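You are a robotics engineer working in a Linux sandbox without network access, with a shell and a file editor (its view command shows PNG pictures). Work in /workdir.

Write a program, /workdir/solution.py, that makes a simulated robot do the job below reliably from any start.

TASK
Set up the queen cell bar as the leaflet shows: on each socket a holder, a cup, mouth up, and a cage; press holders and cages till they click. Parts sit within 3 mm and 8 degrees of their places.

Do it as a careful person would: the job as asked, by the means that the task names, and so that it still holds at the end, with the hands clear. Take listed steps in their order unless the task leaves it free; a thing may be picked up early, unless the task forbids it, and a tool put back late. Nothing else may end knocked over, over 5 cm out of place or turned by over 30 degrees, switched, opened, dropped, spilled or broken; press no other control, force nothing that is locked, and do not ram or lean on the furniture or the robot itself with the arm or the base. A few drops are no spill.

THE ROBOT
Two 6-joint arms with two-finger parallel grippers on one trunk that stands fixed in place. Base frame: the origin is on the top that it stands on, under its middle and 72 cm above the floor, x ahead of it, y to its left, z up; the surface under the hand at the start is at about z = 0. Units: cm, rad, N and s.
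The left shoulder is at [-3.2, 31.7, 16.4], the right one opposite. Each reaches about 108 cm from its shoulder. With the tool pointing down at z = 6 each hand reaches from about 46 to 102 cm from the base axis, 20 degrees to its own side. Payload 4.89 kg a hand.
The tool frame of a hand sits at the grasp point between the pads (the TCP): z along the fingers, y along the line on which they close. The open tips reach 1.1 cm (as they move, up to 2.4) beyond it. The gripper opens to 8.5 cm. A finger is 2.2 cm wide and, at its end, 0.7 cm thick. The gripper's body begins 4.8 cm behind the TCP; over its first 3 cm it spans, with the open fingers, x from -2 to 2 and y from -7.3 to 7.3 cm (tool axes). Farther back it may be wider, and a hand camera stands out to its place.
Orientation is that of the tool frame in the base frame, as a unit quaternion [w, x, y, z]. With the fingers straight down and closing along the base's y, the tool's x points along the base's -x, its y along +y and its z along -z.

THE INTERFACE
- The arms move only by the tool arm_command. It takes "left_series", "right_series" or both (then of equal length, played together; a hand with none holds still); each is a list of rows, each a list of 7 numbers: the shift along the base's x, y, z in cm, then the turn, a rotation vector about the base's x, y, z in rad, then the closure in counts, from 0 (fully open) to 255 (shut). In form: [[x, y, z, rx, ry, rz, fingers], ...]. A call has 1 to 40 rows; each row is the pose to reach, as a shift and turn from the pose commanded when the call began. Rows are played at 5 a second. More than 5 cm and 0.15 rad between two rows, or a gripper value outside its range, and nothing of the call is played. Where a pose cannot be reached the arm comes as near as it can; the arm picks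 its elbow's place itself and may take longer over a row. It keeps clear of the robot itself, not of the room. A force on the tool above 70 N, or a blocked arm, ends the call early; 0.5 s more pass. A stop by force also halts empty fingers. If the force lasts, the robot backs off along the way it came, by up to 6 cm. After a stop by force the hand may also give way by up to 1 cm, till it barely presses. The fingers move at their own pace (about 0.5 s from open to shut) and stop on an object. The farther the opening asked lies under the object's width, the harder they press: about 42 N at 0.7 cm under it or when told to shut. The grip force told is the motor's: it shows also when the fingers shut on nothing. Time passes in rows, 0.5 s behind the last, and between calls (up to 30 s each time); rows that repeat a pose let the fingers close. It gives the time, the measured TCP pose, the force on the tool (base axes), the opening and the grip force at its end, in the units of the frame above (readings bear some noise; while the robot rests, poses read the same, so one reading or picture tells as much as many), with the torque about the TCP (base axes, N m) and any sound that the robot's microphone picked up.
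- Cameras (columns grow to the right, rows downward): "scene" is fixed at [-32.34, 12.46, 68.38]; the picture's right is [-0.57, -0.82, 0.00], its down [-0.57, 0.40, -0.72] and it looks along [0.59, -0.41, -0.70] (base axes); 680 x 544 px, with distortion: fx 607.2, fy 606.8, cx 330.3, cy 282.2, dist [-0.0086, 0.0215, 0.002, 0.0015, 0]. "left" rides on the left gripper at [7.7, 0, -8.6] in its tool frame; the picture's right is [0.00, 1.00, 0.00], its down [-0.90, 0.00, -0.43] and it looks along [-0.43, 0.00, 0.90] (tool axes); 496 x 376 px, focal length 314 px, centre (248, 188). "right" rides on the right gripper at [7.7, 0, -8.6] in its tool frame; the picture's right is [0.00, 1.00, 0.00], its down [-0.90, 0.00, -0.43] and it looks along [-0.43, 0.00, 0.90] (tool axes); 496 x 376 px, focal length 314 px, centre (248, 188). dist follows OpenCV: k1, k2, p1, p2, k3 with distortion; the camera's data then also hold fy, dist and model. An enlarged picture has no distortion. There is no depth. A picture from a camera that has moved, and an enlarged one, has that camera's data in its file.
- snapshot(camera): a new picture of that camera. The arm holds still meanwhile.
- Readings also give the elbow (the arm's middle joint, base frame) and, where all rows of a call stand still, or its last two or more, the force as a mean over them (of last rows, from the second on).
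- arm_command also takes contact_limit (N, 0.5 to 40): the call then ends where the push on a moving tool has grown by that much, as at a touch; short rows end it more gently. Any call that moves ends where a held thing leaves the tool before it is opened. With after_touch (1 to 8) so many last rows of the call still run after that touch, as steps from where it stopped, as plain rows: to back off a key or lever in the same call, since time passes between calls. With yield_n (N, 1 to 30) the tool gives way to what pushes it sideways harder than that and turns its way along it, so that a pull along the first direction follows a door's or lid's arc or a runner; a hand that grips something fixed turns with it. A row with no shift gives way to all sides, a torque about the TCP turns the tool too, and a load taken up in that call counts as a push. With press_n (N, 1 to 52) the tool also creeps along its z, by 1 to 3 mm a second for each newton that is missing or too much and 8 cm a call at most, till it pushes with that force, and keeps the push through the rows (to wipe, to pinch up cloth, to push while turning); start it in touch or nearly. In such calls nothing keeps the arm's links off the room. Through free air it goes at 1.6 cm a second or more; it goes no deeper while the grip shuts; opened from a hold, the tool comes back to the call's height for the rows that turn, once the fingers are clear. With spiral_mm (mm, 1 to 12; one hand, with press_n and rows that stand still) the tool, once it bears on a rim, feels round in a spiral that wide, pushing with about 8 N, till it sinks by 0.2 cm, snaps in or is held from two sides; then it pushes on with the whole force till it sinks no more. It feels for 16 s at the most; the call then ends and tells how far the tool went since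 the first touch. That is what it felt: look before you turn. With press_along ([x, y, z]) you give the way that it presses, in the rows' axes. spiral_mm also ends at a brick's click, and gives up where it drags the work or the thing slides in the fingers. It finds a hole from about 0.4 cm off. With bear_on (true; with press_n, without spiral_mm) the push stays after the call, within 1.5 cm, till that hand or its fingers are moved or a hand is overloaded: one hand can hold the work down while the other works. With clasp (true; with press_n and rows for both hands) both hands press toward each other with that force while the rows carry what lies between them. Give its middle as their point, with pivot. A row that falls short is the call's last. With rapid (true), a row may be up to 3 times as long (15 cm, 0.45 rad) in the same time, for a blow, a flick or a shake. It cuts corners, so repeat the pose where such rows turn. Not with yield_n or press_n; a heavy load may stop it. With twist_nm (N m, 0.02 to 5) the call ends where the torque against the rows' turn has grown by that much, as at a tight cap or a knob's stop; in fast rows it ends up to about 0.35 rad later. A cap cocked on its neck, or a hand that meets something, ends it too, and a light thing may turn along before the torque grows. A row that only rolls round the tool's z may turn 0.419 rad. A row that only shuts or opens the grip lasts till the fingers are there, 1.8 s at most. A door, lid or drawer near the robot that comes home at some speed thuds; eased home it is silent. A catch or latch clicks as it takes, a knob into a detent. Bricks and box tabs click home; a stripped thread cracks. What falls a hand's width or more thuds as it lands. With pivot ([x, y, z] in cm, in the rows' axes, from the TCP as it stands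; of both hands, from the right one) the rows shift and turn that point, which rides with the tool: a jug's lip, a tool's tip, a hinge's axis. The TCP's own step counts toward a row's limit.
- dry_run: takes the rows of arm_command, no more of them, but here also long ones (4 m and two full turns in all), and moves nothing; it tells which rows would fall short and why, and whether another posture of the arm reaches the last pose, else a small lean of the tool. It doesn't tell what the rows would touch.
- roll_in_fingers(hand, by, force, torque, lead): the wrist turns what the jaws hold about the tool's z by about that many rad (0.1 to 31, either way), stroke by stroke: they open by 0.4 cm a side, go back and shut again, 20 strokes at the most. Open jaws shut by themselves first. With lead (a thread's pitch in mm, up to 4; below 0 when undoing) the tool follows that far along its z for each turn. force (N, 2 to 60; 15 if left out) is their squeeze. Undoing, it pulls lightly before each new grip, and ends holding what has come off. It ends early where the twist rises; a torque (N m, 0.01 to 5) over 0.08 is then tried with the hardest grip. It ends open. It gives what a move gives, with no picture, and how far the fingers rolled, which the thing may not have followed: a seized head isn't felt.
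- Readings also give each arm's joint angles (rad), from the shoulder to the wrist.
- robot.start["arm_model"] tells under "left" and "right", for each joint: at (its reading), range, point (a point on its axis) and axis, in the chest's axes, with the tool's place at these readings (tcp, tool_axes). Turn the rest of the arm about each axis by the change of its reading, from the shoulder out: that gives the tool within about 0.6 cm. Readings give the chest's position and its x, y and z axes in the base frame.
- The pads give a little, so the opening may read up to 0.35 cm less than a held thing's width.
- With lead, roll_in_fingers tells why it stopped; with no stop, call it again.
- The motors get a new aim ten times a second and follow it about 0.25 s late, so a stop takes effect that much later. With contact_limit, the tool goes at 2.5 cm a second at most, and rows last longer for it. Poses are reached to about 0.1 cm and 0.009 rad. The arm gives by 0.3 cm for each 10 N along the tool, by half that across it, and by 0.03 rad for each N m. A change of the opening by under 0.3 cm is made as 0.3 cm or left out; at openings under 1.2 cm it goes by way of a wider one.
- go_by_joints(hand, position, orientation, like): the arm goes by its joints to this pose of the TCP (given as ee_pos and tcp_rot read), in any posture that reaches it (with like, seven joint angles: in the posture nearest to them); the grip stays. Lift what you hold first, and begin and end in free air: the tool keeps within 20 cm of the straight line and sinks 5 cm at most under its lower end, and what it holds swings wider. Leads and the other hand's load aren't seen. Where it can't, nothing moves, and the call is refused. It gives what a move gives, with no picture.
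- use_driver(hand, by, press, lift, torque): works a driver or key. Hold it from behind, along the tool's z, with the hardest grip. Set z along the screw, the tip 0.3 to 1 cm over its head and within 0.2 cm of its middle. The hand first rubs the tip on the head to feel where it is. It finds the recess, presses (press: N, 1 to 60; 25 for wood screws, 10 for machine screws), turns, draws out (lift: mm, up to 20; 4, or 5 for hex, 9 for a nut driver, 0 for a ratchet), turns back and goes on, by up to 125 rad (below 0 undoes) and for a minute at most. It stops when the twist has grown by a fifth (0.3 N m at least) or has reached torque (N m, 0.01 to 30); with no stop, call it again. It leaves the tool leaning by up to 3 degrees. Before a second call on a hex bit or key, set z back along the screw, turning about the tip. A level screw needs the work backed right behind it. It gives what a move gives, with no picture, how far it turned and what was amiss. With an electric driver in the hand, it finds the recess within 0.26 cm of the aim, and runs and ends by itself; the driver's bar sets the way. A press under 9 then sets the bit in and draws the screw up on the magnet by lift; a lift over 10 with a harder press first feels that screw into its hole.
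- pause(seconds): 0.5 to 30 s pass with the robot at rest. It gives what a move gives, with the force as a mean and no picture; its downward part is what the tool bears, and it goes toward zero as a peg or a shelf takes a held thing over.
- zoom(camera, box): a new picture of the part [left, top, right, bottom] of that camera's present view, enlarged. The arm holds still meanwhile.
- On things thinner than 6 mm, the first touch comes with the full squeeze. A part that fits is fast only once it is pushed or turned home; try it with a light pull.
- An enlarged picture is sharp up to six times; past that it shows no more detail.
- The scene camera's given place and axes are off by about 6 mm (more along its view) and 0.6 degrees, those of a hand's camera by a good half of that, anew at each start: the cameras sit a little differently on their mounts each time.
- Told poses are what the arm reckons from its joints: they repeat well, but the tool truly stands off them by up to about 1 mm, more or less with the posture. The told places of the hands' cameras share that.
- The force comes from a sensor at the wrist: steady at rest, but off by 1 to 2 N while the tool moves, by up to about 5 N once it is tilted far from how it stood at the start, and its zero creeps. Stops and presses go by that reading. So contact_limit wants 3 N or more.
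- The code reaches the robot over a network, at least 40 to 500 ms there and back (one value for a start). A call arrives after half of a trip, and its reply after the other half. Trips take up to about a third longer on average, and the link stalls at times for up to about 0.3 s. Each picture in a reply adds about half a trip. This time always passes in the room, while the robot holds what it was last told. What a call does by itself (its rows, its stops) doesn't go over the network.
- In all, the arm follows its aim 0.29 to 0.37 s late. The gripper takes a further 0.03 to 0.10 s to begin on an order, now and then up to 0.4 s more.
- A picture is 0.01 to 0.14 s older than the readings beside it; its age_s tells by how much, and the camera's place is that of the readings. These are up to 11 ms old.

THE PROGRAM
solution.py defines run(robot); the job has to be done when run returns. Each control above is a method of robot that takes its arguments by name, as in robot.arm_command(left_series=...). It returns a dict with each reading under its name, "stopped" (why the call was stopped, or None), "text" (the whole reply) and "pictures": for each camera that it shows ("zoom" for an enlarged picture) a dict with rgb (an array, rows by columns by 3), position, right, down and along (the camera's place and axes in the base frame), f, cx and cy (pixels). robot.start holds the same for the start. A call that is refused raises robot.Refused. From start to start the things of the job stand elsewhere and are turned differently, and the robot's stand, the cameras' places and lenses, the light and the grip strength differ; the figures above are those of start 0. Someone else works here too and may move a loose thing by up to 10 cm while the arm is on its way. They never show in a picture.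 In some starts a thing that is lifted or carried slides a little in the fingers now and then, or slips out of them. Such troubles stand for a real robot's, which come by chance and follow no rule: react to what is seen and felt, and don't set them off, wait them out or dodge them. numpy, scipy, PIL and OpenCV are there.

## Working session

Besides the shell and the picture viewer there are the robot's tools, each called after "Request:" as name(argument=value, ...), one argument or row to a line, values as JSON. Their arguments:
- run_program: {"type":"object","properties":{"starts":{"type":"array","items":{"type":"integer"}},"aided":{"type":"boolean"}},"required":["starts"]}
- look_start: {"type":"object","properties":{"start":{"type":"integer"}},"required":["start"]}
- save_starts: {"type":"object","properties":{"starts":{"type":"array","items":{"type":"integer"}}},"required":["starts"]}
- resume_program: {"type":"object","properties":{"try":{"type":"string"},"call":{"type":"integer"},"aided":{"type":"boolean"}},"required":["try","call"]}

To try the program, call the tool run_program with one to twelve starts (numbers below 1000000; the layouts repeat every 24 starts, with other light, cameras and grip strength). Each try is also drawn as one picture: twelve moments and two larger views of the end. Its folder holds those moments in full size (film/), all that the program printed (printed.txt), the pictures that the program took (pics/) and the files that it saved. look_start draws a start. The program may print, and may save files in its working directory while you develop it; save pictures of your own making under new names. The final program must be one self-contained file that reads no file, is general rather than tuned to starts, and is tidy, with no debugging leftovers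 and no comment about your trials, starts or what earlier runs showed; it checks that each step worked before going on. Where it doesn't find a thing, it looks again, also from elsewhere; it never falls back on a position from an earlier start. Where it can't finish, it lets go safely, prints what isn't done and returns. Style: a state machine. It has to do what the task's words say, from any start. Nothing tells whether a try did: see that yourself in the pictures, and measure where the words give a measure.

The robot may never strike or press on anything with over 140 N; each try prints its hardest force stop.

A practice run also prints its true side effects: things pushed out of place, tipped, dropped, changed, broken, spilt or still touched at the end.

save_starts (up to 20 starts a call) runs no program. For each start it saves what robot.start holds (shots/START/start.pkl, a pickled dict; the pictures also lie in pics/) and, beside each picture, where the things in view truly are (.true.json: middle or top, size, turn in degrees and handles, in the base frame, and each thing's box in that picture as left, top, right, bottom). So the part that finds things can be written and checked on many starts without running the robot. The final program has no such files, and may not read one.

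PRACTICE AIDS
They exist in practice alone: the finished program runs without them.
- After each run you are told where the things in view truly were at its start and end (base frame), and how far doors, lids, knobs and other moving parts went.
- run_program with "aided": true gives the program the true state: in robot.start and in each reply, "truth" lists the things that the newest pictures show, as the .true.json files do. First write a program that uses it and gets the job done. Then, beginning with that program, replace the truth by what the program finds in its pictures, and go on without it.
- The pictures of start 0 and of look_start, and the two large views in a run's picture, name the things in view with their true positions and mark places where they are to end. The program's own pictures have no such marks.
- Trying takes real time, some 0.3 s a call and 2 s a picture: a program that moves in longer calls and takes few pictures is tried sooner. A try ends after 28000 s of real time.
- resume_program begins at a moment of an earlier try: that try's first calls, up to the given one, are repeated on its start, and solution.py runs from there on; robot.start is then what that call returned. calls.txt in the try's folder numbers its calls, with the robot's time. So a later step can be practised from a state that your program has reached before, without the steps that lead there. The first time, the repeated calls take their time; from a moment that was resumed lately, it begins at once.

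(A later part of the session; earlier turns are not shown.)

```bash
cd /workdir && cat src/50_job.py
```

```text
# --------------------------------------------------------------------- the job

WELL_SEEN = 0.65   # share of an outline that has to be found
MOST_FAILURES = 5  # of one part, before it is left
MOST_STATES = 700
GRIP_PUSH, TIP_PUSH = 36.0, 58.0  # hardest push through the grip, and with the finger tips


class State(Enum):
    GET_READY = auto()
    FIND_BAR = auto()
    FIND_LEAFLET = auto()
    SEARCH = auto()
    CHOOSE = auto()
    INSPECT = auto()
    APPROACH = auto()
    PICK = auto()
    ALIGN = auto()
    INSERT = auto()
    RELEASE = auto()
    VERIFY = auto()
    PUSH_HOME = auto()
    PUT_DOWN = auto()
    RECOVER = auto()
    REVIEW = auto()
    FINISH = auto()
    DONE = auto()


class Job:
    """The state machine: each state is the method of its name, which returns the next state."""

    def __init__(self, robot):
        self.robot = robot
        self.hands = [Hand(robot, "left"), Hand(robot, "right")]
        self.room = Room([hand.arm for hand in self.hands])
        self.hand = self.hands[0]  # the one at work
        self.grip = None
        self.overviews = []
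        self.search_from = None
        self.sweeps = 0            # searches in a row that left a part unfound
        self.attempts = 0          # at the socket, with the present part
        self.unloaded = 0.0        # the force reading in free air

    def run(self):
        state, count = State.GET_READY, 0
        while state is not State.DONE:
            count += 1
            try:
                state = getattr(self, state.name.lower())()
            except (Interrupted, self.robot.Refused) as trouble:
                print(f"{state.name} was interrupted: {trouble}")
                state = State.DONE if state is State.FINISH else State.RECOVER
            if count > MOST_STATES and state is not State.DONE:
                state = State.FINISH
        for index, count in enumerate(self.room.mounted):
            lacking = ", ".join(kind.name for kind in STEPS[count:])
            print(f"Socket {index + 1}:", f"not done, it lacks: {lacking}" if lacking else "complete")

    # Moving and looking

    def move(self, hand, joints, opening=None):
        way = None if np.isnan(joints).any() else self.room.route(hand.arm, joints, hand.width, hand.held)
        if way is None:
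            raise Interrupted("there is no clear way")
        hand.follow(way, opening)

    def rest(self, hand):
        posture = rest_posture(self.room, hand.arm)
        if travel(hand.arm, posture) > 0.2:
            self.move(hand, posture, FULL_OPENING)

    def use(self, arm):
        """Gives the work to this arm; the other one makes way."""
        for hand in self.hands:
            if hand.arm is arm:
                self.hand = hand
            else:
                self.rest(hand)

    def look_at(self, target, distance, directions=(UP,), tolerance=0.6):
        """Brings a hand's camera to a view of the target; tells whether there is one."""
        views = [(*with_other_at_rest(self.room, hand.arm, viewing_posture, hand.mount, target, distance,
                                      directions, tolerance), hand) for hand in self.hands]
        cost, joints, hand = min(views, key=lambda view: view[0] + (view[2] is not self.hand))
        if np.isfinite(cost):
            self.use(hand.arm)
            self.move(hand, joints, FULL_OPENING)
        return np.isfinite(cost)

    def measure_bar(self, picture, slack):
        """Corrects the bar's pose by this picture."""
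        picture.screens = np.vstack([picture.screens, *map(part_balls, self.room.mounted_parts())])
        pose, found = fit_pose([(picture, picture.rgb)], bar_outline, self.room.bar,
                               (slack, slack, 0, 0, 0, 0.02 * slack), slack)
        if found > 0.5:
            self.room.bar = pose
        return found > 0.5

    def take_stock(self):
        """Brings the list of loose parts up to date; gives the picture and where it shows the bench."""
        room, hand = self.room, self.hand
        picture = hand.shoot()
        bench = open_bench(picture, room)
        bar = picture.cover(*room.bar_corners(0.3))
        hand.bench_colour = picture.balance(bench & ~bar)
        room.loose = [part for part in room.loose if not picture.read(bench, part.hull()).all()
                      or colour_share(picture, part) > (0.5 if part.kind is CAGE else 0.08)]
        for kind in STEPS:
            mask = picture.coloured_like(kind) & bench & ~(bar & (kind is not CAGE))
            for _ in range(7):
                known = room.mounted_parts() + [part for part in room.loose if part.kind is kind]
                patch = largest_patch(picture, mask & ~picture.cover(*(part.hull(0.6) for part in known)), kind)
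                if patch is None:
                    break
                point, pixels = patch
                reach = 0.7 * kind.length + 0.8
                close = hand.shoot(point + grid((-reach, reach), (-reach, reach)) @ picture.pose[:3, :2].T)
                part, found = find_part(close, kind, point, room.floors(point))
                if found > WELL_SEEN and picture.read(bench, part.hull()).mean() > 0.7:
                    room.loose = [other for other in room.loose if to_part(other.centre, part) > 0.3]
                    room.loose.append(with_ends_told(close, part) if part.lying else part)
                else:
                    mask &= ~pixels
        return picture, bench

    def measure_held(self, picture):
        """Corrects where the part sits in the fingers; tells whether it was seen."""
        hand = self.hand
        guess = hand.held.moved(hand.pose)
        across = unit(np.cross(hand.pose[:3, 1], guess.centre - picture.eye))
        axes = np.column_stack([across, hand.pose[:3, 1], np.cross(across, hand.pose[:3, 1])])
        part, found = fit_part(picture, guess, axes, (0.4, 0.05, 0, 0, 0.003, 0), 0.7)
        if found > 0.4:
            hand.held = part.moved(np.linalg.inv(hand.pose))
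        return found > 0.4

    def measure_seated(self, index, kind):
        """How far above its seat the part on this socket is; None if it isn't seen there."""
        part = self.room.seated(index, kind)
        picture = self.hand.shoot(np.vstack([part.hull(0.8), self.around_socket(index)]))
        seen, found = fit_part(picture, part, np.eye(3), (0.02, 0.02, 0.6, 0.02, 0.02, 0), 0.6)
        offset = seen.centre - part.centre
        placed = norm(offset[:2]) < 0.3 and seen.axis[2] > np.cos(np.radians(8))
        return offset[2] if found > 0.55 and placed and colour_share(picture, seen) > 0.12 else None

    def around_socket(self, index):
        return place(self.room.bar, grid(SOCKETS[index] + np.array([-4.8, 4.8]), (-1.8, 1.8), [BAR_TOP]))

    def holding(self):
        return self.hand.held is not None and abs(self.hand.width - 2 * self.hand.held.kind.radius) < 0.2

    def lower_end(self):
        return place(self.hand.pose, self.hand.held.along(0.0))

    def over_socket(self, height):
        """The tool pose that holds the part upright on the socket's axis, its lower end at this height."""
        held = self.hand.held
        axes = tool_axes(bearing(self.grip.target[:3, 0]), lean_of(held.axis))
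        return holding_poses(held, axes, self.room.socket(self.grip.socket, height))

    def push(self, limit, lowest):
        """Pushes down in small steps, giving way sideways, till it clicks; then eases off."""
        hand, clicked = self.hand, self.hand.clicked
        for _ in range(24):
            load = hand.force - self.unloaded
            if hand.clicked != clicked or load[2] > limit or hand.pose[2, 3] < lowest:
                break
            hand.nudge(np.r_[0.008 * load[:2], -np.clip((limit - load[2]) / 45, 0.1, 0.3 if hand.held else 0.5)])
        for _ in range(4):
            load = hand.force - self.unloaded
            if load[2] < 5.0:
                break
            hand.nudge(load[2] / 33 * UP)

    def fail(self, weight=1.0):
        self.grip.part.failures += weight

    def lose(self, near):
        """Gives up what was known of the part in work, so that it is looked for."""
        self.room.loose = [part for part in self.room.loose if part is not self.grip.part]
        self.hand.held, self.search_from = None, near
        return State.SEARCH

    # The states

    def get_ready(self):
        for hand in self.hands:
            for roll in (0.0, 0.7, -0.7):
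                self.move(hand, rest_posture(self.room, hand.arm) + (0, 0, 0, 0, 0, roll), FULL_OPENING)
                if hand.calibrate():
                    break
            self.overviews.append((hand, hand.shoot()))
        return State.FIND_BAR

    def find_bar(self):
        finds = [(*find_bar(picture), picture) for _, picture in self.overviews]
        for spot in grid([25], [0, -25, 25], [BAR_TOP]):
            if best_fit(finds)[1] < 0.7 and self.look_at(spot, 62.0):
                self.overviews.append((self.hand, self.hand.shoot()))
                finds.append((*find_bar(self.overviews[-1][1]), self.overviews[-1][1]))
        self.room.bar, match, picture = best_fit(finds)
        if match > 0.7 and self.measure_bar(picture, 1.0):
            self.search_from = self.room.bar[:3, 3]
            return State.FIND_LEAFLET
        print("The bar was not found.")
        self.room.bar = None
        return State.FINISH

    def find_leaflet(self):
        room = self.room
        for spot in place(room.bar, grid([0, 25, -25], [10], [2])):
            if self.look_at(spot, 62.0):
                self.overviews.append((self.hand, self.hand.shoot()))
            for hand, picture in self.overviews:
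                hand.bench_colour = picture.balance(open_bench(picture, room))
            pictures = [picture for _, picture in self.overviews]
            room.leaflet, room.bulky = find_leaflet(pictures, room.bar), find_skeps(pictures, room.bar)
            if room.leaflet is not None:
                break
        return State.SEARCH

    def search(self):
        """Looks the bench over, outward from search_from, till every part is accounted for."""
        room = self.room
        spots = place(room.bar, grid(*(np.arange(low + 2, high, 3) for low, high in zip(*BENCH)), [1.4]))
        spots = spots[room.to_furniture(spots) > 0.5]
        spots = spots[np.argsort(norm(spots - self.search_from))]
        direction = unit(UP + 0.5 * level(2.4 * self.sweeps) * bool(self.sweeps))
        while len(spots) and any(room.missing(kind) > 0 for kind in STEPS):
            unseen = norm(spots - spots[0]) > 3.5
            if self.look_at(spots[0], 36.0 if self.sweeps else 48.0, [direction], 0.8):
                picture, bench = self.take_stock()
                unseen &= picture.read(cv2.erode(np.uint8(bench), np.ones((11, 11))), spots) < 0.5
            spots = spots[unseen]
        self.sweeps = self.sweeps + 1 if any(room.missing(kind) > 0 for kind in STEPS) else 0
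        return State.CHOOSE

    def choose(self):
        """Picks the next part of the leaflet's first unfinished step, and a grip for it."""
        room = self.room
        for step, kind in enumerate(STEPS):
            sockets = [index for index, count in enumerate(room.mounted) if count == step]
            parts = [part for part in room.loose if part.kind is kind and part.failures < MOST_FAILURES]
            if not sockets:
                continue
            unsure = [part for part in parts if part.lying and not part.known]
            if unsure:
                nearest = min(unsure, key=lambda part: norm(part.centre - self.hand.pose[:3, 3]))
                self.grip = Grip(self.hand.arm, nearest)
                return State.INSPECT
            for planner in (direct_grip, relay_grip):
                grips = [with_other_at_rest(room, arm, planner, part, sockets) for part in parts for arm in room.arms]
                if any(grips):
                    self.grip = min(filter(None, grips), key=lambda grip: (
                        grip.cost + 2.0 * grip.part.failures + 1.0 * (grip.arm is not self.hand.arm)))
                    return State.APPROACH
            if room.missing(kind) > 0 and self.sweeps < 3:
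                return State.SEARCH
        return State.REVIEW

    def inspect(self):
        """Looks into one end of a lying part."""
        part = self.grip.part
        ends = [unit(UP + 1.1 * side * part.axis) for side in (1, -1)]
        self.fail(0.5)
        if self.look_at(part.centre, 22.0 + 3 * part.failures, ends, 0.3):
            picture = self.hand.shoot(part.hull(1.0))
            seen, found = fit_resting(picture, part, 0.7)
            if found < WELL_SEEN:
                return self.lose(part.centre)
            seen = with_ends_told(picture, seen)
            part.centre, part.axis, part.known = seen.centre, seen.axis, seen.known
            self.fail(-0.5 * part.known)
        return State.CHOOSE

    def approach(self):
        """Goes to just before the grip, and checks that the part and its neighbours are as they were."""
        room, grip, part = self.room, self.grip, self.grip.part
        self.use(grip.arm)
        self.move(self.hand, grip.arm.solve(shifted(grip.pose, grip.approach)), grip.opening)
        self.take_stock()
        picture = self.hand.shoot(part.hull(1.0))
        seen, found = fit_resting(picture, part, 0.7)
        if part not in room.loose or found < WELL_SEEN:
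            return self.lose(part.centre)
        turn = np.cross(part.axis, seen.axis)[2]
        grip.pose = flat_pose(*seen.centre[:2], turn) @ flat_pose(*-part.centre[:2], 0.0) @ grip.pose
        if norm(seen.centre - part.centre) > 0.8 or abs(turn) > 0.15:
            seen.known = False
        seen = with_ends_told(picture, seen)
        as_planned = seen.axis @ part.axis > 0 and (seen.known or not seen.lying)
        part.centre, part.axis, part.known = seen.centre, seen.axis, seen.known
        if as_planned and room.clearance(grip.arm, grip.arm.solve(grip.pose), grip.opening, skip=part) > -0.05:
            return State.PICK
        self.fail(0.3)
        return State.CHOOSE

    def pick(self):
        hand, grip, kind = self.hand, self.grip, self.grip.part.kind
        hand.glide(grip.pose, 0.5, contact_limit=6.0)
        if norm(hand.pose[:3, 3] - grip.pose[:3, 3]) < 0.35:
            hand.set_opening(2 * kind.radius - kind.squeeze)
            held = grip.part.moved(np.linalg.inv(hand.pose))
            hand.held = replace(held, centre=held.centre * (1, 0, 1), axis=unit(held.axis * (1, 0, 1)))
        if not self.holding():
            hand.held = None
            hand.set_opening(grip.opening)
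        hand.glide(shifted(grip.pose, grip.approach), 1.5)
        if not self.holding():
            self.fail()
            return State.RECOVER
        self.room.loose.remove(grip.part)
        self.attempts = 0
        return State.PUT_DOWN if grip.socket is None else State.ALIGN

    def align(self):
        """Holds the part over the socket, and measures both in one view till they are in line."""
        hand, kind = self.hand, self.hand.held.kind
        height = kind.entry + OVER_SOCKET
        self.move(hand, hand.arm.solve(self.over_socket(height)))
        for _ in range(4):
            if not self.holding():
                return State.RECOVER
            part = hand.held.moved(hand.pose)
            picture = hand.shoot(self.around_socket(self.grip.socket))
            picture.screens = np.vstack([picture.screens, part_balls(part)])
            seen = self.measure_bar(picture, 0.5) & self.measure_held(hand.shoot(part.hull(0.8), False))
            move = difference(self.over_socket(height), hand.pose)
            begin, _ = pad_cover(hand.held, np.eye(4)[None])
            seated = hand.arm.solve(self.over_socket(kind.seat))
            if begin < 0.5 * kind.bare or self.room.clearance(hand.arm, seated, hand.width, skip=self.grip.socket) < 0:
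                break
            if seen and norm(move[:2]) < 0.35 and norm(move[3:]) < 0.06:
                return State.INSERT
            hand.glide(self.over_socket(height + 0.7 * (not seen)))
        self.fail()
        return State.PUT_DOWN

    def insert(self):
        """Lowers the part onto the socket, and presses it home if it is of a kind that clicks."""
        hand, kind = self.hand, self.hand.held.kind
        hand.glide(self.over_socket(kind.entry + 0.4))
        if not self.holding():
            return State.RECOVER
        self.unloaded, hand.clicked = hand.force, False
        hand.glide(self.over_socket(kind.seat), 0.2, contact_limit=4.0)
        if self.lower_end()[2] > {HOLDER: 4.7, CUP: 5.45, CAGE: 5.5}[kind]:
            hand.glide(self.over_socket(kind.entry + OVER_SOCKET))
            self.attempts += 1
            self.fail(0.4)
            return State.ALIGN if self.attempts < 3 else State.PUT_DOWN
        if kind.clicks:
            self.push(9.0 if kind is HOLDER and self.grip.socket % 2 else GRIP_PUSH, self.over_socket(kind.seat - 0.4)[2, 3])
        return State.RELEASE

    def release(self):
        hand = self.hand
        hand.held, self.attempts = None, 0
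        hand.set_opening(hand.width + 1.0)
        hand.glide(shifted(hand.pose, (HOVER + 1.0) * UP), 1.5)
        return State.VERIFY

    def verify(self):
        """A part counts as mounted when it is seen on its seat and, if it should, has clicked."""
        index, kind = self.grip.socket, self.grip.part.kind
        rise = self.measure_seated(index, kind)
        if rise is None and self.look_at(self.room.socket(index, kind.seat), 22.0, self.beside_bar(), 0.35):
            self.measure_bar(self.hand.shoot(self.around_socket(index)), 0.5)
            rise = self.measure_seated(index, kind)
        if rise is None:
            return self.lose(self.room.socket(index))
        if self.hand.clicked and (self.attempts or kind is CAGE) or rise < 0.25 and (not kind.clicks or self.attempts):
            self.room.mounted[index] += 1
            return State.CHOOSE
        self.attempts += 1
        return State.PUSH_HOME if self.attempts < 3 else State.FINISH

    def beside_bar(self):
        return [unit(UP + side * self.room.bar[:3, 1]) for side in (1, -1)]

    def push_home(self):
        """Presses on the part's top with the finger tips."""
        hand, room, index, kind = self.hand, self.room, self.grip.socket, self.grip.part.kind
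        opening = 0.7 * (kind is HOLDER)
        yaws = np.radians(np.arange(0, 360, 15))
        poses = make_pose(tool_axes(yaws, 0 * yaws), room.socket(index, kind.seat + kind.length + PAD_TIP))
        joints = hand.arm.solve(poses)
        home = poses[np.argmin(tightness(room.clearance(hand.arm, joints, opening, skip=index)) + travel(hand.arm, joints))]
        room.mounted[index] += 1
        try:
            self.move(hand, hand.arm.solve(shifted(home, 2.5 * UP)), opening)
        finally:
            room.mounted[index] -= 1
        self.unloaded = hand.force
        hand.glide(home, 0.2, contact_limit=4.0)
        if kind.clicks:
            self.push(TIP_PUSH, home[2, 3] - 0.5)
        hand.glide(shifted(home, HOVER * UP), 1.5, 2 * kind.radius + 1.5)
        return State.VERIFY

    def put_down(self):
        """Sets the held part down in the open, to be taken anew."""
        hand, room, grip = self.hand, self.room, self.grip
        if grip.socket is not None:
            tilt = lean_of(hand.held.axis) - lean_of(grip.part.axis @ grip.pose[:3, :3]) + lean_of(grip.pose[2, :3])
            grip.socket, grip.target = None, next(resting_places(room, hand.arm, hand.held, tilt, hand.pose[:3, 3]), grip.pose)
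        self.move(hand, hand.arm.solve(shifted(grip.target, HOVER * UP)))
        hand.glide(grip.target, 0.35, contact_limit=4.0)
        if not self.holding():
            return State.RECOVER
        part = hand.held.moved(hand.pose)
        axis = unit(part.axis * ((1, 1, 0) if part.lying else UP))
        room.loose.append(replace(resting(part.kind, part.centre * (1, 1, 0), axis),
                                  known=part.known, failures=grip.part.failures + 0.3))
        hand.held = None
        hand.set_opening(hand.width + 1.5)
        hand.glide(shifted(hand.pose, HOVER * UP), 1.5)
        return State.CHOOSE

    def recover(self):
        """After a stop or a failed grip: keeps what is still held, looks for what is not."""
        hand = self.hand
        if self.room.bar is None:
            return State.FINISH
        if self.grip is not None:
            self.fail(0.5)
        if self.holding():
            return State.PUT_DOWN if self.grip.part.failures < 2 * MOST_FAILURES else State.FINISH
        return State.SEARCH if hand.held is None else self.lose(hand.pose[:3, 3])

    def review(self):
        return State.FINISH

    def finish(self):
        for hand in self.hands:
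            self.rest(hand)
        return State.DONE


def run(robot):
    Job(robot).run()
```

```bash
cd /workdir && cat src/30_vision.py
```

```text
# -------------------------------------------------------------------- pictures

class Picture:
    """A hand camera's picture; pose is the camera's (x right, y down, z along)."""

    def __init__(self, data, pose, screens=(), bench_colour=0.0):
        self.rgb = cv2.GaussianBlur(data["rgb"].astype(np.float32), (0, 0), 0.7)
        self.focal, self.centre = data["f"], np.array([data["cx"], data["cy"]]) - 0.5
        self.size = np.array(self.rgb.shape[1::-1])
        self.pose, self.eye = pose, pose[:3, 3]
        self.screens = np.reshape(screens, (-1, 4))  # balls that hide what is behind them
        self.bench_colour = bench_colour
        red, green, blue = np.moveaxis(np.log(self.rgb + 10), -1, 0)
        self.colour = np.float32(np.stack([red - green, green - blue, green], -1) - bench_colour)

    def pixels(self, points):
        seen = local(self.pose, points)
        return self.centre + self.focal * seen[..., :2] / np.maximum(seen[..., 2:], 0.1)

    def scale(self, point):
        """Pixels to a cm at this point."""
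        return self.focal / max(local(self.pose, point)[2], 1.0)

    def at_height(self, pixels, height):
        rays = (pixels - self.centre) / self.focal @ self.pose[:3, :2].T + self.pose[:3, 2]
        return self.eye + rays * (height - self.eye[2]) / np.minimum(rays[..., 2:], -0.05)

    def shows(self, points):
        pixels = self.pixels(points)
        free = to_capsule(self.screens[:, :3], self.eye, points, self.screens[:, 3]) > 0.05
        return ((pixels > 3) & (pixels < self.size - 4)).all(-1) & free.all(-1)

    def read(self, image, points):
        return sample(image, self.pixels(points))

    def cover(self, *bodies):
        """The pixels that convex bodies with these corners cover."""
        mask = np.zeros(self.rgb.shape[:2], np.uint8)
        for corners in bodies:
            if (local(self.pose, corners)[:, 2] > 1.0).any():
                pixels = np.clip(self.pixels(corners), -2e4, 2e4)
                cv2.fillConvexPoly(mask, cv2.convexHull(np.round(pixels).astype(np.int32)), 1)
        return mask > 0

    def balance(self, bench):
        """Takes the colour of these pixels for the bench's, if there are enough of them."""
        offset = np.median(self.colour[bench], 0) if bench.mean() > 0.05 else 0.0
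        self.colour -= offset
        self.bench_colour = self.bench_colour + offset
        return self.bench_colour

    def pale(self):
        redness, _, brightness = np.moveaxis(self.colour, -1, 0)
        return (redness < -0.05) & (brightness > 0.0)

    def coloured_like(self, kind):
        """The pixels that have the colour of this kind of part."""
        redness, yellowness, brightness = np.moveaxis(self.colour, -1, 0)
        if kind is CAGE:
            return (yellowness + 0.5 * brightness > 0.4) & (redness < 0.1)
        if kind is CUP:
            return (redness + 0.1 * brightness > 0.1) & (yellowness > 0.1)
        green, step = self.rgb[..., 1], int(0.4 * self.focal / self.eye[2]) + 1
        around = cv2.resize(cv2.medianBlur(np.uint8(green[::step, ::step]), 17), green.shape[::-1])
        return (redness < -0.05) & (redness > -0.35) & (yellowness < 0.05) & (green > 1.1 * around)

    def relief(self, part):
        """The image in which a part's outline stands out; a cage's holes are filled in."""
        if part.kind is not CAGE:
            return self.rgb
        size = 2 * int(0.3 * self.scale(part.centre)) + 3
        yellow = np.clip(self.rgb @ np.float32([-0.6, 2.0, -1.6]), 0, None)
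        disc = cv2.getStructuringElement(cv2.MORPH_ELLIPSE, (size, size))
        return cv2.morphologyEx(yellow, cv2.MORPH_CLOSE, disc)[..., None]


def sample(image, pixels):
    places = np.float32(pixels).reshape(len(np.atleast_2d(pixels)), -1, 2)
    values = cv2.remap(np.float32(image), places, None, cv2.INTER_LINEAR, borderMode=cv2.BORDER_REPLICATE)
    return values.reshape(pixels.shape[:-1] + image.shape[2:])


# ------------------------------------------------------------ fitting outlines

def dashes(points):
    """A line through points, as pairs of points."""
    return np.stack([points[:-1], points[1:]], 1)


def straight(start, end, count):
    return dashes(np.linspace(start, end, count + 1))


def projected(picture, outline):
    """Middles and normals of an outline's dashes in a picture."""
    ends = picture.pixels(outline)
    return ends.mean(1), unit((ends[:, 1] - ends[:, 0])[:, ::-1] * (1, -1))


def best_shift(image, middles, normals, reach, blur):
    """The shift, of at most reach pixels, that lays most dashes on edges, and their share."""
    step = max(blur / 1.2, 1.0)
    offsets = step * np.arange(-int(reach / step) - 1, int(reach / step) + 2)
    shifts = grid(offsets, offsets)
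    smooth = cv2.GaussianBlur(image, (0, 0), blur).reshape(image.shape)
    ahead, behind = (sample(smooth, (middles + side * blur * normals)[:, None] + shifts) for side in (1, -1))
    contrast = norm(ahead - behind)
    scores = (contrast / (contrast + 15.0)).mean(0) * (1 - 0.08 * (norm(shifts) / offsets[-1]) ** 2)
    return shifts[scores.argmax()], scores.max()


def nearest_edges(image, middles, normals, reach):
    """How far along its normal each dash is from an edge, and that edge's contrast."""
    offsets = np.arange(-reach - 1.5, reach + 1.6, 0.5)
    sideways = np.multiply.outer(normals[:, ::-1] * (1, -1), [-1.5, 0.0, 1.5]).swapaxes(1, 2)
    pixels = (middles[:, None] + sideways)[:, :, None] + offsets[:, None] * normals[:, None, None]
    profile = sample(image, pixels).mean(1)
    slope, offsets = norm(profile[:, 2:] - profile[:, :-2]), offsets[2:-2]
    before, here, after = slope[:, :-2], slope[:, 1:-1], slope[:, 2:]
    merit = np.sqrt(here) * ((here >= before) & (here > after)) * np.exp(-(offsets / reach) ** 2)
    best = np.arange(len(middles)), merit.argmax(1)
    between = (after - before)[best] / np.maximum(2 * here - before - after, 1e-6)[best]
    return offsets[best[1]] + 0.25 * np.clip(between, -1, 1), here[best] * (merit[best] > 0)


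def fit_pose(views, outline, guess, spread, slack):
    """Moves a pose until its outline lies on the edges in the views (picture, image).

    outline(pose, picture) gives the dashes in the pose's own frame, spread how far each of
    its three shifts and turns may be off, slack how far to search. Gives the pose and the
    share of the outline that was found.
    """
    spread, values, found = np.array(spread), np.zeros(6), 0.0

    def pose_at(values):
        return guess @ small_pose(values * spread)

    def misses(values):
        pose = pose_at(values)
        return np.concatenate([dot(picture.pixels(place(pose, points)) - aims, normals)
                               for picture, points, aims, normals in matches] + [0.5 * values] * 6)

    for reach in (None, 7.0, 5.0, 3.0, 3.0, 2.0):
        pose, matches, shown = pose_at(values), [], 0
        for picture, image in views:
            lines = outline(pose, picture)
            lines = lines[picture.shows(place(pose, lines.mean(1)))]
            if len(lines) < 12:
                continue
            points, scale = lines.mean(1), picture.scale(place(pose, lines.mean((0, 1))))
            middles, normals = projected(picture, place(pose, lines))
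            shown += len(lines)
            if reach is None:
                shift, _ = best_shift(image, middles, normals, slack * scale, 1.2 + 0.02 * scale)
                matches += [(picture, points, middles + shift, way) for way in np.eye(2)]
            else:
                offsets, contrast = nearest_edges(image, middles, normals, reach)
                aims, sharp = middles + offsets[:, None] * normals, contrast > 2.5
                matches.append((picture, points[sharp], aims[sharp], normals[sharp]))
        if not shown:
            return guess, 0.0
        result = least_squares(misses, values, loss="cauchy", f_scale=(reach or 200.0) / 3, max_nfev=12)
        values, found = result.x, (abs(result.fun[:-36]) < 1.3).sum() / shown
    return pose_at(values), found


def pad_outline(_pose, _picture):
    """Edges of the fully opened fingers' pads, in the tool frame."""
    lines = np.vstack([
        straight((1.1, 4.935, -2.4), (1.1, 4.935, 0.6), 10), straight((1.1, 4.425, -2.4), (1.1, 4.425, 0.6), 10),
        straight((-1.1, 4.275, -2.1), (-1.1, 4.275, 0.5), 10), straight((-0.6, 4.275, 1.14), (0.6, 4.275, 1.14), 8),
        straight((1.1, 4.5, -2.615), (1.1, 4.87, -2.615), 6), straight((0.98, 4.38, 0.96), (0.98, 4.82, 0.96), 6)])
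    return np.vstack([lines, lines * (1, -1, 1)])


def bar_outline(pose, picture):
    """Edges of the pale wood that shows between the sockets' plates."""
    eye, lines = local(pose, picture.eye), []
    for side in (-1, 1):
        for x in np.add(SOCKETS, side * PLATE_HALF_LENGTH):
            z = BAR_TOP if (eye[0] - x) * side > 0 else PLATE_TOP
            lines.append(straight((x, -1.1, z), (x, 1.1, z), 6))
        for x in np.add(SOCKETS[1:], SOCKETS[:-1]) / 2:
            lines.append(straight((x - 1.2, 0, BAR_TOP), (x + 1.2, 0, BAR_TOP), 7) + (0, side * BAR_HALF_WIDTH, 0))
    return np.vstack(lines)


def leaflet_face(across, up):
    """Points of the leaflet's sloping face, in its frame."""
    across, up = grid(across, up).T
    return np.column_stack([across, up * np.cos(LEAFLET_SLOPE), up * np.sin(LEAFLET_SLOPE)])


def leaflet_outline(_pose, _picture):
    corners = leaflet_face([-LEAFLET_HALF_WIDTH, LEAFLET_HALF_WIDTH], [0.0, 22.0])
    return np.vstack([straight(corners[a], corners[b], 16) for a, b in ((0, 1), (0, 2), (2, 3))])


def tube_outline(part, eye):
    """What the eye sees of a part's rims and flanks."""
    kind, sight = part.kind, eye - part.centre
    height = sight @ part.axis + kind.length / 2
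    flank = np.arccos(min(kind.radius / max(norm(np.cross(sight, part.axis)), 1e-6), 1.0))
    lines = []
    for end, facing in ((0.0, height < 0), (kind.length, height > kind.length)):
        first, last = (flank, 2 * np.pi + (-flank if kind is CAGE else flank)) if facing else (-flank, flank)
        angles = np.linspace(first, last, int(5 * (last - first)) + 1)
        lines.append(dashes(part.ring(end, kind.radius, angles, sight)))
        if facing and end and part.known and kind is not CAGE:
            lines.append(dashes(part.ring(end - 0.1 * (kind is HOLDER), kind.bore, angles, sight)))
    count = int(10 * norm(np.cross(unit(sight), part.axis)))
    for angle in (-flank, flank):
        for low, high in ((0.1, 1.0), (5.6, 6.4)) if kind is CAGE else ((0.1, kind.length - 0.1),):
            lines.append(straight(*part.ring(np.array([low, high]), kind.radius, angle, sight), count))
    return np.vstack(lines)


def fit_part(picture, part, axes, spread, slack):
    """The part as the picture shows it, moved along and about these axes, and the share found."""
    guess = make_pose(axes, part.centre)
    own = part.moved(np.linalg.inv(guess))
    pose, found = fit_pose([(picture, picture.relief(part))],
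                           lambda pose, _: tube_outline(own, local(pose, picture.eye)), guess, spread, slack)
    return own.moved(pose), found


# -------------------------------------------------------------- finding things

def best_fit(fits):
    return max(fits, key=lambda fit: fit[1], default=(None, 0.0))


def find_pads(pictures, tool):
    """Where the tool seems to be in pictures of its open fingers, and the share found."""
    views = [(picture, picture.rgb) for picture in pictures]
    sight = unit(tool[:3, 3] - pictures[0].eye)
    spread = (0.5, 0.5, 0.5, 0.008, 0.008, 0.008)
    pose, _ = best_fit(fit_pose(views, pad_outline, shifted(tool, depth * sight), spread, 1.1)
                       for depth in np.linspace(-0.9, 0.9, 7))
    return fit_pose(views, pad_outline, make_pose(tool[:3, :3], pose[:3, 3]), spread, 0.05)


def find_bar(picture):
    """The pose at which the bar's pattern of pale and dark patches fits best, and how well."""
    pitch, middle = 0.4, picture.at_height(picture.centre, BAR_TOP)
    across, along = np.meshgrid(pitch * np.arange(-7, 8), pitch * np.arange(-42, 43))
    wood = (abs(across) < BAR_HALF_WIDTH) & (abs(along) < 15.0)
    pattern = np.float32(wood & (abs(along[..., None] - SOCKETS).min(-1) > PLATE_HALF_LENGTH))
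    steps = pitch * np.arange(-150, 151)
    plane = grid(steps, steps, [BAR_TOP]).reshape(len(steps), -1, 3)
    best = None, 0.0
    for yaw in np.radians(np.arange(-180, 0, 3)):
        points = place(flat_pose(*middle[:2], yaw), plane)
        match = cv2.matchTemplate(picture.read(picture.rgb[..., 1], points), pattern, cv2.TM_CCOEFF_NORMED)
        points = points[42:-42, 7:-7]
        for end in (-12.0, 12.0):
            pixels = picture.pixels(points + end * level(yaw))
            match[((pixels < 0) | (pixels > picture.size)).any(-1)] = 0
        if match.max() > best[1]:
            best = flat_pose(*points.reshape(-1, 3)[match.argmax(), :2], yaw), match.max()
    return best


def find_leaflet(pictures, bar):
    """The leaflet's pose, from its pale face and the bench around it, or None."""
    width = LEAFLET_HALF_WIDTH
    inside = leaflet_face(np.linspace(1.2 - width, width - 1.2, 9), [1.2, 8.0, 16.0])
    outside = np.vstack([grid(np.linspace(-width, width, 12), [-1.5], [0]),
                         leaflet_face([-width - 1.5, width + 1.5], [0.0, 2.0, 4.0, 6.0])])
    poses = np.array([bar @ flat_pose(*values) for values in grid(
        np.arange(-36, 37, 1.5), np.arange(8, 42, 1.5), np.radians(np.arange(-40, 41, 4)))])
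    points = np.vstack([inside, outside]) @ poses[:, :3, :3].swapaxes(1, 2) + poses[:, None, :3, 3]
    scores = 0.0
    for picture in pictures:
        votes = np.where(picture.pale(), 1.0, -1.0) * (picture.colour[..., 2] > -1.0)
        scores += picture.read(np.pad(votes[1:-1, 1:-1], 1), points) @ np.r_[[1] * len(inside), [-1] * len(outside)]
    pose, found = fit_pose([(picture, picture.rgb) for picture in pictures], leaflet_outline,
                           poses[scores.argmax()], (2, 2, 0, 0, 0, 0.1), 1.0)
    return pose if found > 0.4 else None


def find_skeps(pictures, bar):
    """Columns (foot, radius, height) around the large straw-coloured things on the bench."""
    along, across = np.arange(-70, 71, 1.5), np.arange(-40, WALL_BEHIND_BAR, 1.5)
    points = place(bar, grid(along, across, [8.0])).reshape(len(along), -1, 3)
    votes = 0
    for picture in pictures:
        size = int(7.0 * picture.focal / picture.eye[2]) | 1
        redness, yellowness, brightness = np.moveaxis(cv2.blur(picture.colour, (5, 5)), -1, 0)
        straw = np.uint8((yellowness + 0.7 * np.minimum(brightness, 0) > 0.2) & (redness < 0.2))
        straw = cv2.morphologyEx(straw, cv2.MORPH_OPEN, cv2.getStructuringElement(cv2.MORPH_ELLIPSE, (size, size)),
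                                 borderType=cv2.BORDER_CONSTANT, borderValue=0)
        votes += picture.shows(points) * np.where(picture.read(straw, points) > 0.5, 1.0, -0.9)
    count, labels = cv2.connectedComponents(np.uint8(votes > 0))
    circles = [cv2.minEnclosingCircle(np.float32(points[labels == label][:, :2])) for label in range(1, count)]
    return [(np.array(foot), radius, 2 * radius) for foot, radius in circles if radius > 5.5]


def resting(kind, spot, axis):
    """A part that stands or lies on the spot."""
    return Part(kind, spot + UP * (kind.length / 2 if abs(axis[2]) > 0.7 else kind.radius), axis)


def colour_share(picture, part):
    """How much of the place where the part should show has its colour."""
    inside = picture.cover(part.hull())
    return picture.coloured_like(part.kind)[inside].sum() / max(inside.sum(), 1)


def fit_resting(picture, part, slack):
    """Measures a part that rests on something; the share found is zero if its colour is wrong."""
    part, found = fit_part(picture, part, np.eye(3), (1, 1, 0, 0, 0, 0.3 * part.lying), slack)
    return part, found * (colour_share(picture, part) > (0.5 if part.kind is CAGE else 0.12))


def find_part(picture, kind, point, floors):
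    """The part that shows in the direction of the point, standing or lying at one of these heights."""
    image, scale = picture.relief(Part(kind, point, UP)), picture.scale(point)
    guesses = []
    for floor in floors:
        for axis in [UP, *level(np.radians(np.arange(0, 180, 12)))]:
            height = resting(kind, floor * UP, axis).centre[2]
            guess = Part(kind, picture.at_height(picture.pixels(point), height), axis)
            shift, score = best_shift(image, *projected(picture, tube_outline(guess, picture.eye)),
                                      0.45 * kind.length * scale, 1.0 + 0.02 * kind.length * scale)
            guess.centre = picture.at_height(picture.pixels(point) + shift, height)
            guesses.append((score + 0.3 * (not guess.lying and not floor), guess))
    guesses.sort(key=lambda guess: -guess[0])
    fits = [fit_resting(picture, guess, 0.1) for _, guess in guesses[:3 + len(floors)]]
    return best_fit((part, found - 0.05 * (part.lying != (kind is CAGE))) for part, found in fits)


def largest_patch(picture, mask, kind):
    """The middle and the pixels of the largest patch that may be such a part, or None."""
    scale = picture.focal / picture.eye[2]
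    size = int(0.6 * scale) | 1
    closed = cv2.morphologyEx(np.uint8(mask), cv2.MORPH_CLOSE, np.ones((size, size), np.uint8))
    _, labels, stats, middles = cv2.connectedComponentsWithStats(closed)
    for label in 1 + np.argsort(-stats[1:, cv2.CC_STAT_AREA]):
        point = picture.at_height(middles[label], 1.4)
        area = stats[label, cv2.CC_STAT_AREA] / picture.scale(point) ** 2 / (2 * kind.radius * kind.length)
        if 0.15 < area < 5.0:
            return point, labels == label
    return None


def open_bench(picture, room):
    """The pixels in which nothing large hides the bench."""
    width, height = picture.size // 4
    points = picture.at_height(4 * grid(range(height), range(width))[:, ::-1] + 1.5, 1.4)
    free = picture.shows(points) & room.on_bench(points) & (unit(picture.eye - points)[:, 2] > 0.6)
    free[free] = room.in_sight(picture.eye, points[free])
    return cv2.resize(np.uint8(free).reshape(height, width), picture.size, interpolation=cv2.INTER_NEAREST) > 0


def with_ends_told(picture, part):
    """The part with its axis toward its top, if the picture looks far enough into one end."""
    kind, sight = part.kind, unit(picture.eye - part.centre)
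    turned = replace(part, axis=part.axis * np.sign(sight @ part.axis))
    if unit(picture.eye - turned.along(kind.length)) @ turned.axis < 0.55:
        return part
    angles = np.linspace(0, 2 * np.pi, 36, endpoint=False)
    face = np.array([turned.ring(kind.length, radius, angles) for radius in kind.bore * np.linspace(0.2, 0.85, 6)])
    if not picture.shows(face).all():
        return part
    shades = picture.read(np.log(picture.rgb[..., 0] + 10), face)
    hollow = np.ptp(np.percentile(shades, [4, 96])) > 0.2
    top = hollow != (kind is CAGE) or kind is HOLDER
    return replace(turned, axis=turned.axis if top else -turned.axis, known=True)
```

```bash
cd /workdir && cat dbg.py ex/ref.py mk.sh ed.py view.py; ls runs | tail -12; ls runs/011_start13
```

```text
# ---- development hooks
import pickle,time,traceback,copy,builtins
np.set_printoptions(precision=2,suppress=True,linewidth=200)
_out=open('out.txt','w');_clock=[0,0,0];_fits=[];_pics={};_state=['']
def say(*a): builtins.print(*a,file=_out,flush=True)
print=say
def _pid(p):
    if not hasattr(p,'n'): return -1
    _pics[p.n]=(p.data,p.pose,p.screens,p.bench_colour);return p.n
_oi=Picture.__init__
def _init(s,data,*a,**k): _oi(s,data,*a,**k);s.data=data
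Picture.__init__=_init
_os=Hand.shoot
def _shoot(s,*a,**k):
    p=_os(s,*a,**k);_clock[1]+=1;p.n=_clock[1];_pid(p);return p
Hand.shoot=_shoot
_or=Hand.read
def _read(s,r):
    _or(s,r);_clock[0]=r['clock']
    s.extra={k[:14]:(str(v)[:150] if 'as much as' not in str(v) else 'touch') for k,v in r.items() if not k.startswith(('left_','right_','chest','stopped in','arm_model')) and k not in('text','truth','pictures','clock') and 'allow a turn' not in k and v is not None}
Hand.read=_read
_op=Hand.play
def _play(s,moves,opening=None,**k):
    p0=s.pose;r=_op(s,moves,opening,**k);_clock[1]+=1
    say(f'    #{_clock[1]} {s.name[0]} n{len(moves)} at{s.pose[:3,3]} err{(difference(s.pose,p0)-moves[-1])[:3]} F{s.force} w{s.width}',f'low{place(s.pose,s.held.along(0.))}' if s.held else '',s.extra or '');return r
Hand.play=_play
def _wrap(name,show):
    f=globals()[name]
    def g(p,*a,**k):
        _clock[2]+=1;a0=copy.deepcopy(a);r=f(p,*a,**k);_clock[2]-=1
        if not _clock[2]:
            fz=lambda x:('part',x.kind.name,x.centre,x.axis,x.known) if isinstance(x,Part) else ('kind',x.name) if isinstance(x,Kind) else x
            _fits.append((name,_state[0],_pid(p),[fz(x) for x in a0],[fz(x) for x in (r if isinstance(r,tuple) else (r,))]));say(f'    p{p.n} {name}',show(a0,r))
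        return r
    globals()[name]=g
_sp=lambda a,r:f'{r[0].kind.name} {r[0].centre} {r[0].axis} found {r[1]:.2f}'+(f' d{r[0].centre-a[0].centre} {np.degrees(norm(np.cross(r[0].axis,a[0].axis))):.1f}deg' if isinstance(a[0],Part) else '')
for _n in('fit_part','fit_resting','find_part'): _wrap(_n,_sp)
_wrap('with_ends_told',lambda a,r:f'{r.axis} {r.known}')
_mb=Job.measure_bar
def _mbar(s,p,sl):
    b=s.room.bar;r=_mb(s,p,sl);_fits.append(('bar',_state[0],_pid(p),[b,sl],[s.room.bar]));say(f'    p{p.n} bar {r} {s.room.bar[:2,3]} {np.degrees(bearing(s.room.bar[:3,0])):.2f}');return r
Job.measure_bar=_mbar
def _ws(n):
    f=getattr(Job,n)
    def g(s):
        _state[0]=n;gr=s.grip
        say(f'{n.upper()} t={_clock[0]:.0f} #{_clock[1]} {s.room.mounted} loose {len(s.room.loose)}',f'{gr.arm.name} {gr.part.kind.name}{gr.part.centre} {gr.part.axis} tilt {np.degrees(lean_of(gr.pose[2,:3])):.0f} cost {gr.cost:.1f} sock {gr.socket} fails {gr.part.failures}' if n=='approach' else '')
        return f(s)
    setattr(Job,n,g)
for _s in State:
    if _s is not State.DONE: _ws(_s.name.lower())
_run=run
_truth={};_TN={'holder':'cup holder','cup':'cell cup','cage':'cell cage'};CAP=520
def _true(kind,c):
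    T=[t for t in _truth.get('last',[]) if t['name']==_TN[kind.name]]
    return min(T,key=lambda t:norm(t['centre']-c)) if T else None
def _tell(tag,part):
    t=_true(part.kind,part.centre)
    if t: say(f'  TRUE {tag} {part.kind.name} d{t["centre"]-part.centre} tilt {t["tilt"]} yaw {t["yaw"]}')
    return t
_mh=Job.measure_held
def _mheld(s,p):
    g=s.hand.held.moved(s.hand.pose);t=_tell('held',g);_fits.append(('held',_state[0],p.n,[('part',g.kind.name,g.centre,g.axis,True),s.hand.pose,t],[]));return _mh(s,p)
Job.measure_held=_mheld
_ms=Job.measure_seated
def _mseat(s,i,k):
    r=_ms(s,i,k);t=_tell(f'seated{i}',s.room.seated(i,k));_fits.append(('seat',_state[0],_clock[1],[t],[]));return r
Job.measure_seated=_mseat
class _Stop(BaseException): pass
class _Robot:
    def __init__(s,r): s.r=r;s.start=r.start;s.Refused=r.Refused
    def __getattr__(s,n):
        def f(**k):
            if _clock[1]>CAP: raise _Stop()
            r=getattr(s.r,n)(**k)
            if 'truth' in r: _truth['last']=r['truth']
            return r
        return f
def run(robot):
    t0=time.time();robot=_Robot(robot)
    try: _run(robot)
    except _Stop: say('CAPPED')
    except Exception: say('CRASH',traceback.format_exc())
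    say('real',round(time.time()-t0),'cpu',round(time.process_time()))
    pickle.dump((_pics,_fits),open('dbg.pkl','wb'))
_so=Hand.set_opening
_gl=Hand.glide
def _glide(s,*a,**k):
    if _state[0]=='pick' and s.held is not None:
        g=s.held.moved(s.pose);p=s.shoot(g.hull(0.8),False);t=_tell('ref',g);_fits.append(('ref','pick',p.n,[('part',g.kind.name,g.centre,g.axis,True),s.pose,t],[]))
    return _gl(s,*a,**k)
Hand.glide=_glide
#!/bin/sh
cd /workdir; if [ "$1" = final ]; then cat src/*.py > solution.py; else cat src/*.py dbg.py $@ > solution.py; fi; python3 -m py_compile solution.py; date
def rep(f,*pairs):
    import glob
    f=glob.glob(f'/workdir/src/{f}*')[0];s=open(f).read()
    for a,b in zip(pairs[::2],pairs[1::2]):
        assert s.count(a)==1,(f,s.count(a),a)
        s=s.replace(a,b)
    open(f,'w').write(s)
def redef(f,name,new):
    """replace a def (by name) with new text"""
    import glob,ast
    f=glob.glob(f'/workdir/src/{f}*')[0];s=open(f).read();L=s.split('\n')
    n=[x for x in ast.walk(ast.parse(s)) if isinstance(x,(ast.FunctionDef,ast.ClassDef)) and x.name==name];assert len(n)==1,name
    L[n[0].lineno-1:n[0].end_lineno]=new.strip('\n').split('\n');open(f,'w').write('\n'.join(L))
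def add(f,new):
    import glob
    open(glob.glob(f'/workdir/src/{f}*')[0],'a').write(new)
exec(open('/workdir/ex/d.py').read())
KK={k.name:k for k in STEPS}
def thaw(x): return Part(KK[x[1]],*x[2:]) if isinstance(x,tuple) and x and isinstance(x[0],str) and x[0]=='part' else KK[x[1]] if isinstance(x,tuple) and x and isinstance(x[0],str) and x[0]=='kind' else x
_c={}
def load(run):
    if run not in _c:
        _c.clear();pics,fits=pickle.load(open(f'/workdir/runs/{run}/dbg.pkl','rb'));_c[run]=pics,[(n,st,i,[thaw(x) for x in a],[thaw(x) for x in r]) for n,st,i,a,r in fits]
    return _c[run]
def pic(run,i): return Picture(*load(run)[0][i])
def label(im,t):
    im=np.ascontiguousarray(im);cv2.putText(im,t,(4,20),0,.65,(0,0,0),4);cv2.putText(im,t,(4,20),0,.65,(0,255,255),1);return im
def shown(run,i):
    i=min(load(run)[0],key=lambda k:abs(k-i));p=pic(run,i);im=np.ascontiguousarray(load(run)[0][i][0]['rgb']).copy();F=[f for f in load(run)[1] if f[2]==i];t=f'{run[9:]}:{i}'
    P=[f for f in F if f[0] in('fit_part','fit_resting','find_part','fit_held','fit_seated') and f[4][0] is not None]
    if P:
        f=max(P,key=lambda f:f[4][1]);draw(p,tube_outline(f[4][0],p.eye),im);t+=f' {f[1]} {f[4][1]:.2f}'
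    for f in F:
        if f[0]=='bar':
            L=place(f[4][0],bar_outline(f[4][0],p));draw(p,L[p.shows(L.mean(1))],im)
    return label(im,t)
if __name__=='__main__':
    ims=[];cols=int(sys.argv[1]);w=int(sys.argv[2])
    for a in sys.argv[3:]:
        if '_' in a: run=a
        else: ims.append(shown(run,int(a)))
    sheet(ims,cols,size=(w,w*376//496))
009_start8
009_start9
010_start2
010_start3
011_start13
011_start14
011_start15
011_start16
011_start17
011_start18
011_start19
011_start2
calls.txt
dbg.pkl
film
film.png
out.txt
pics
printed.txt
solution.py
```

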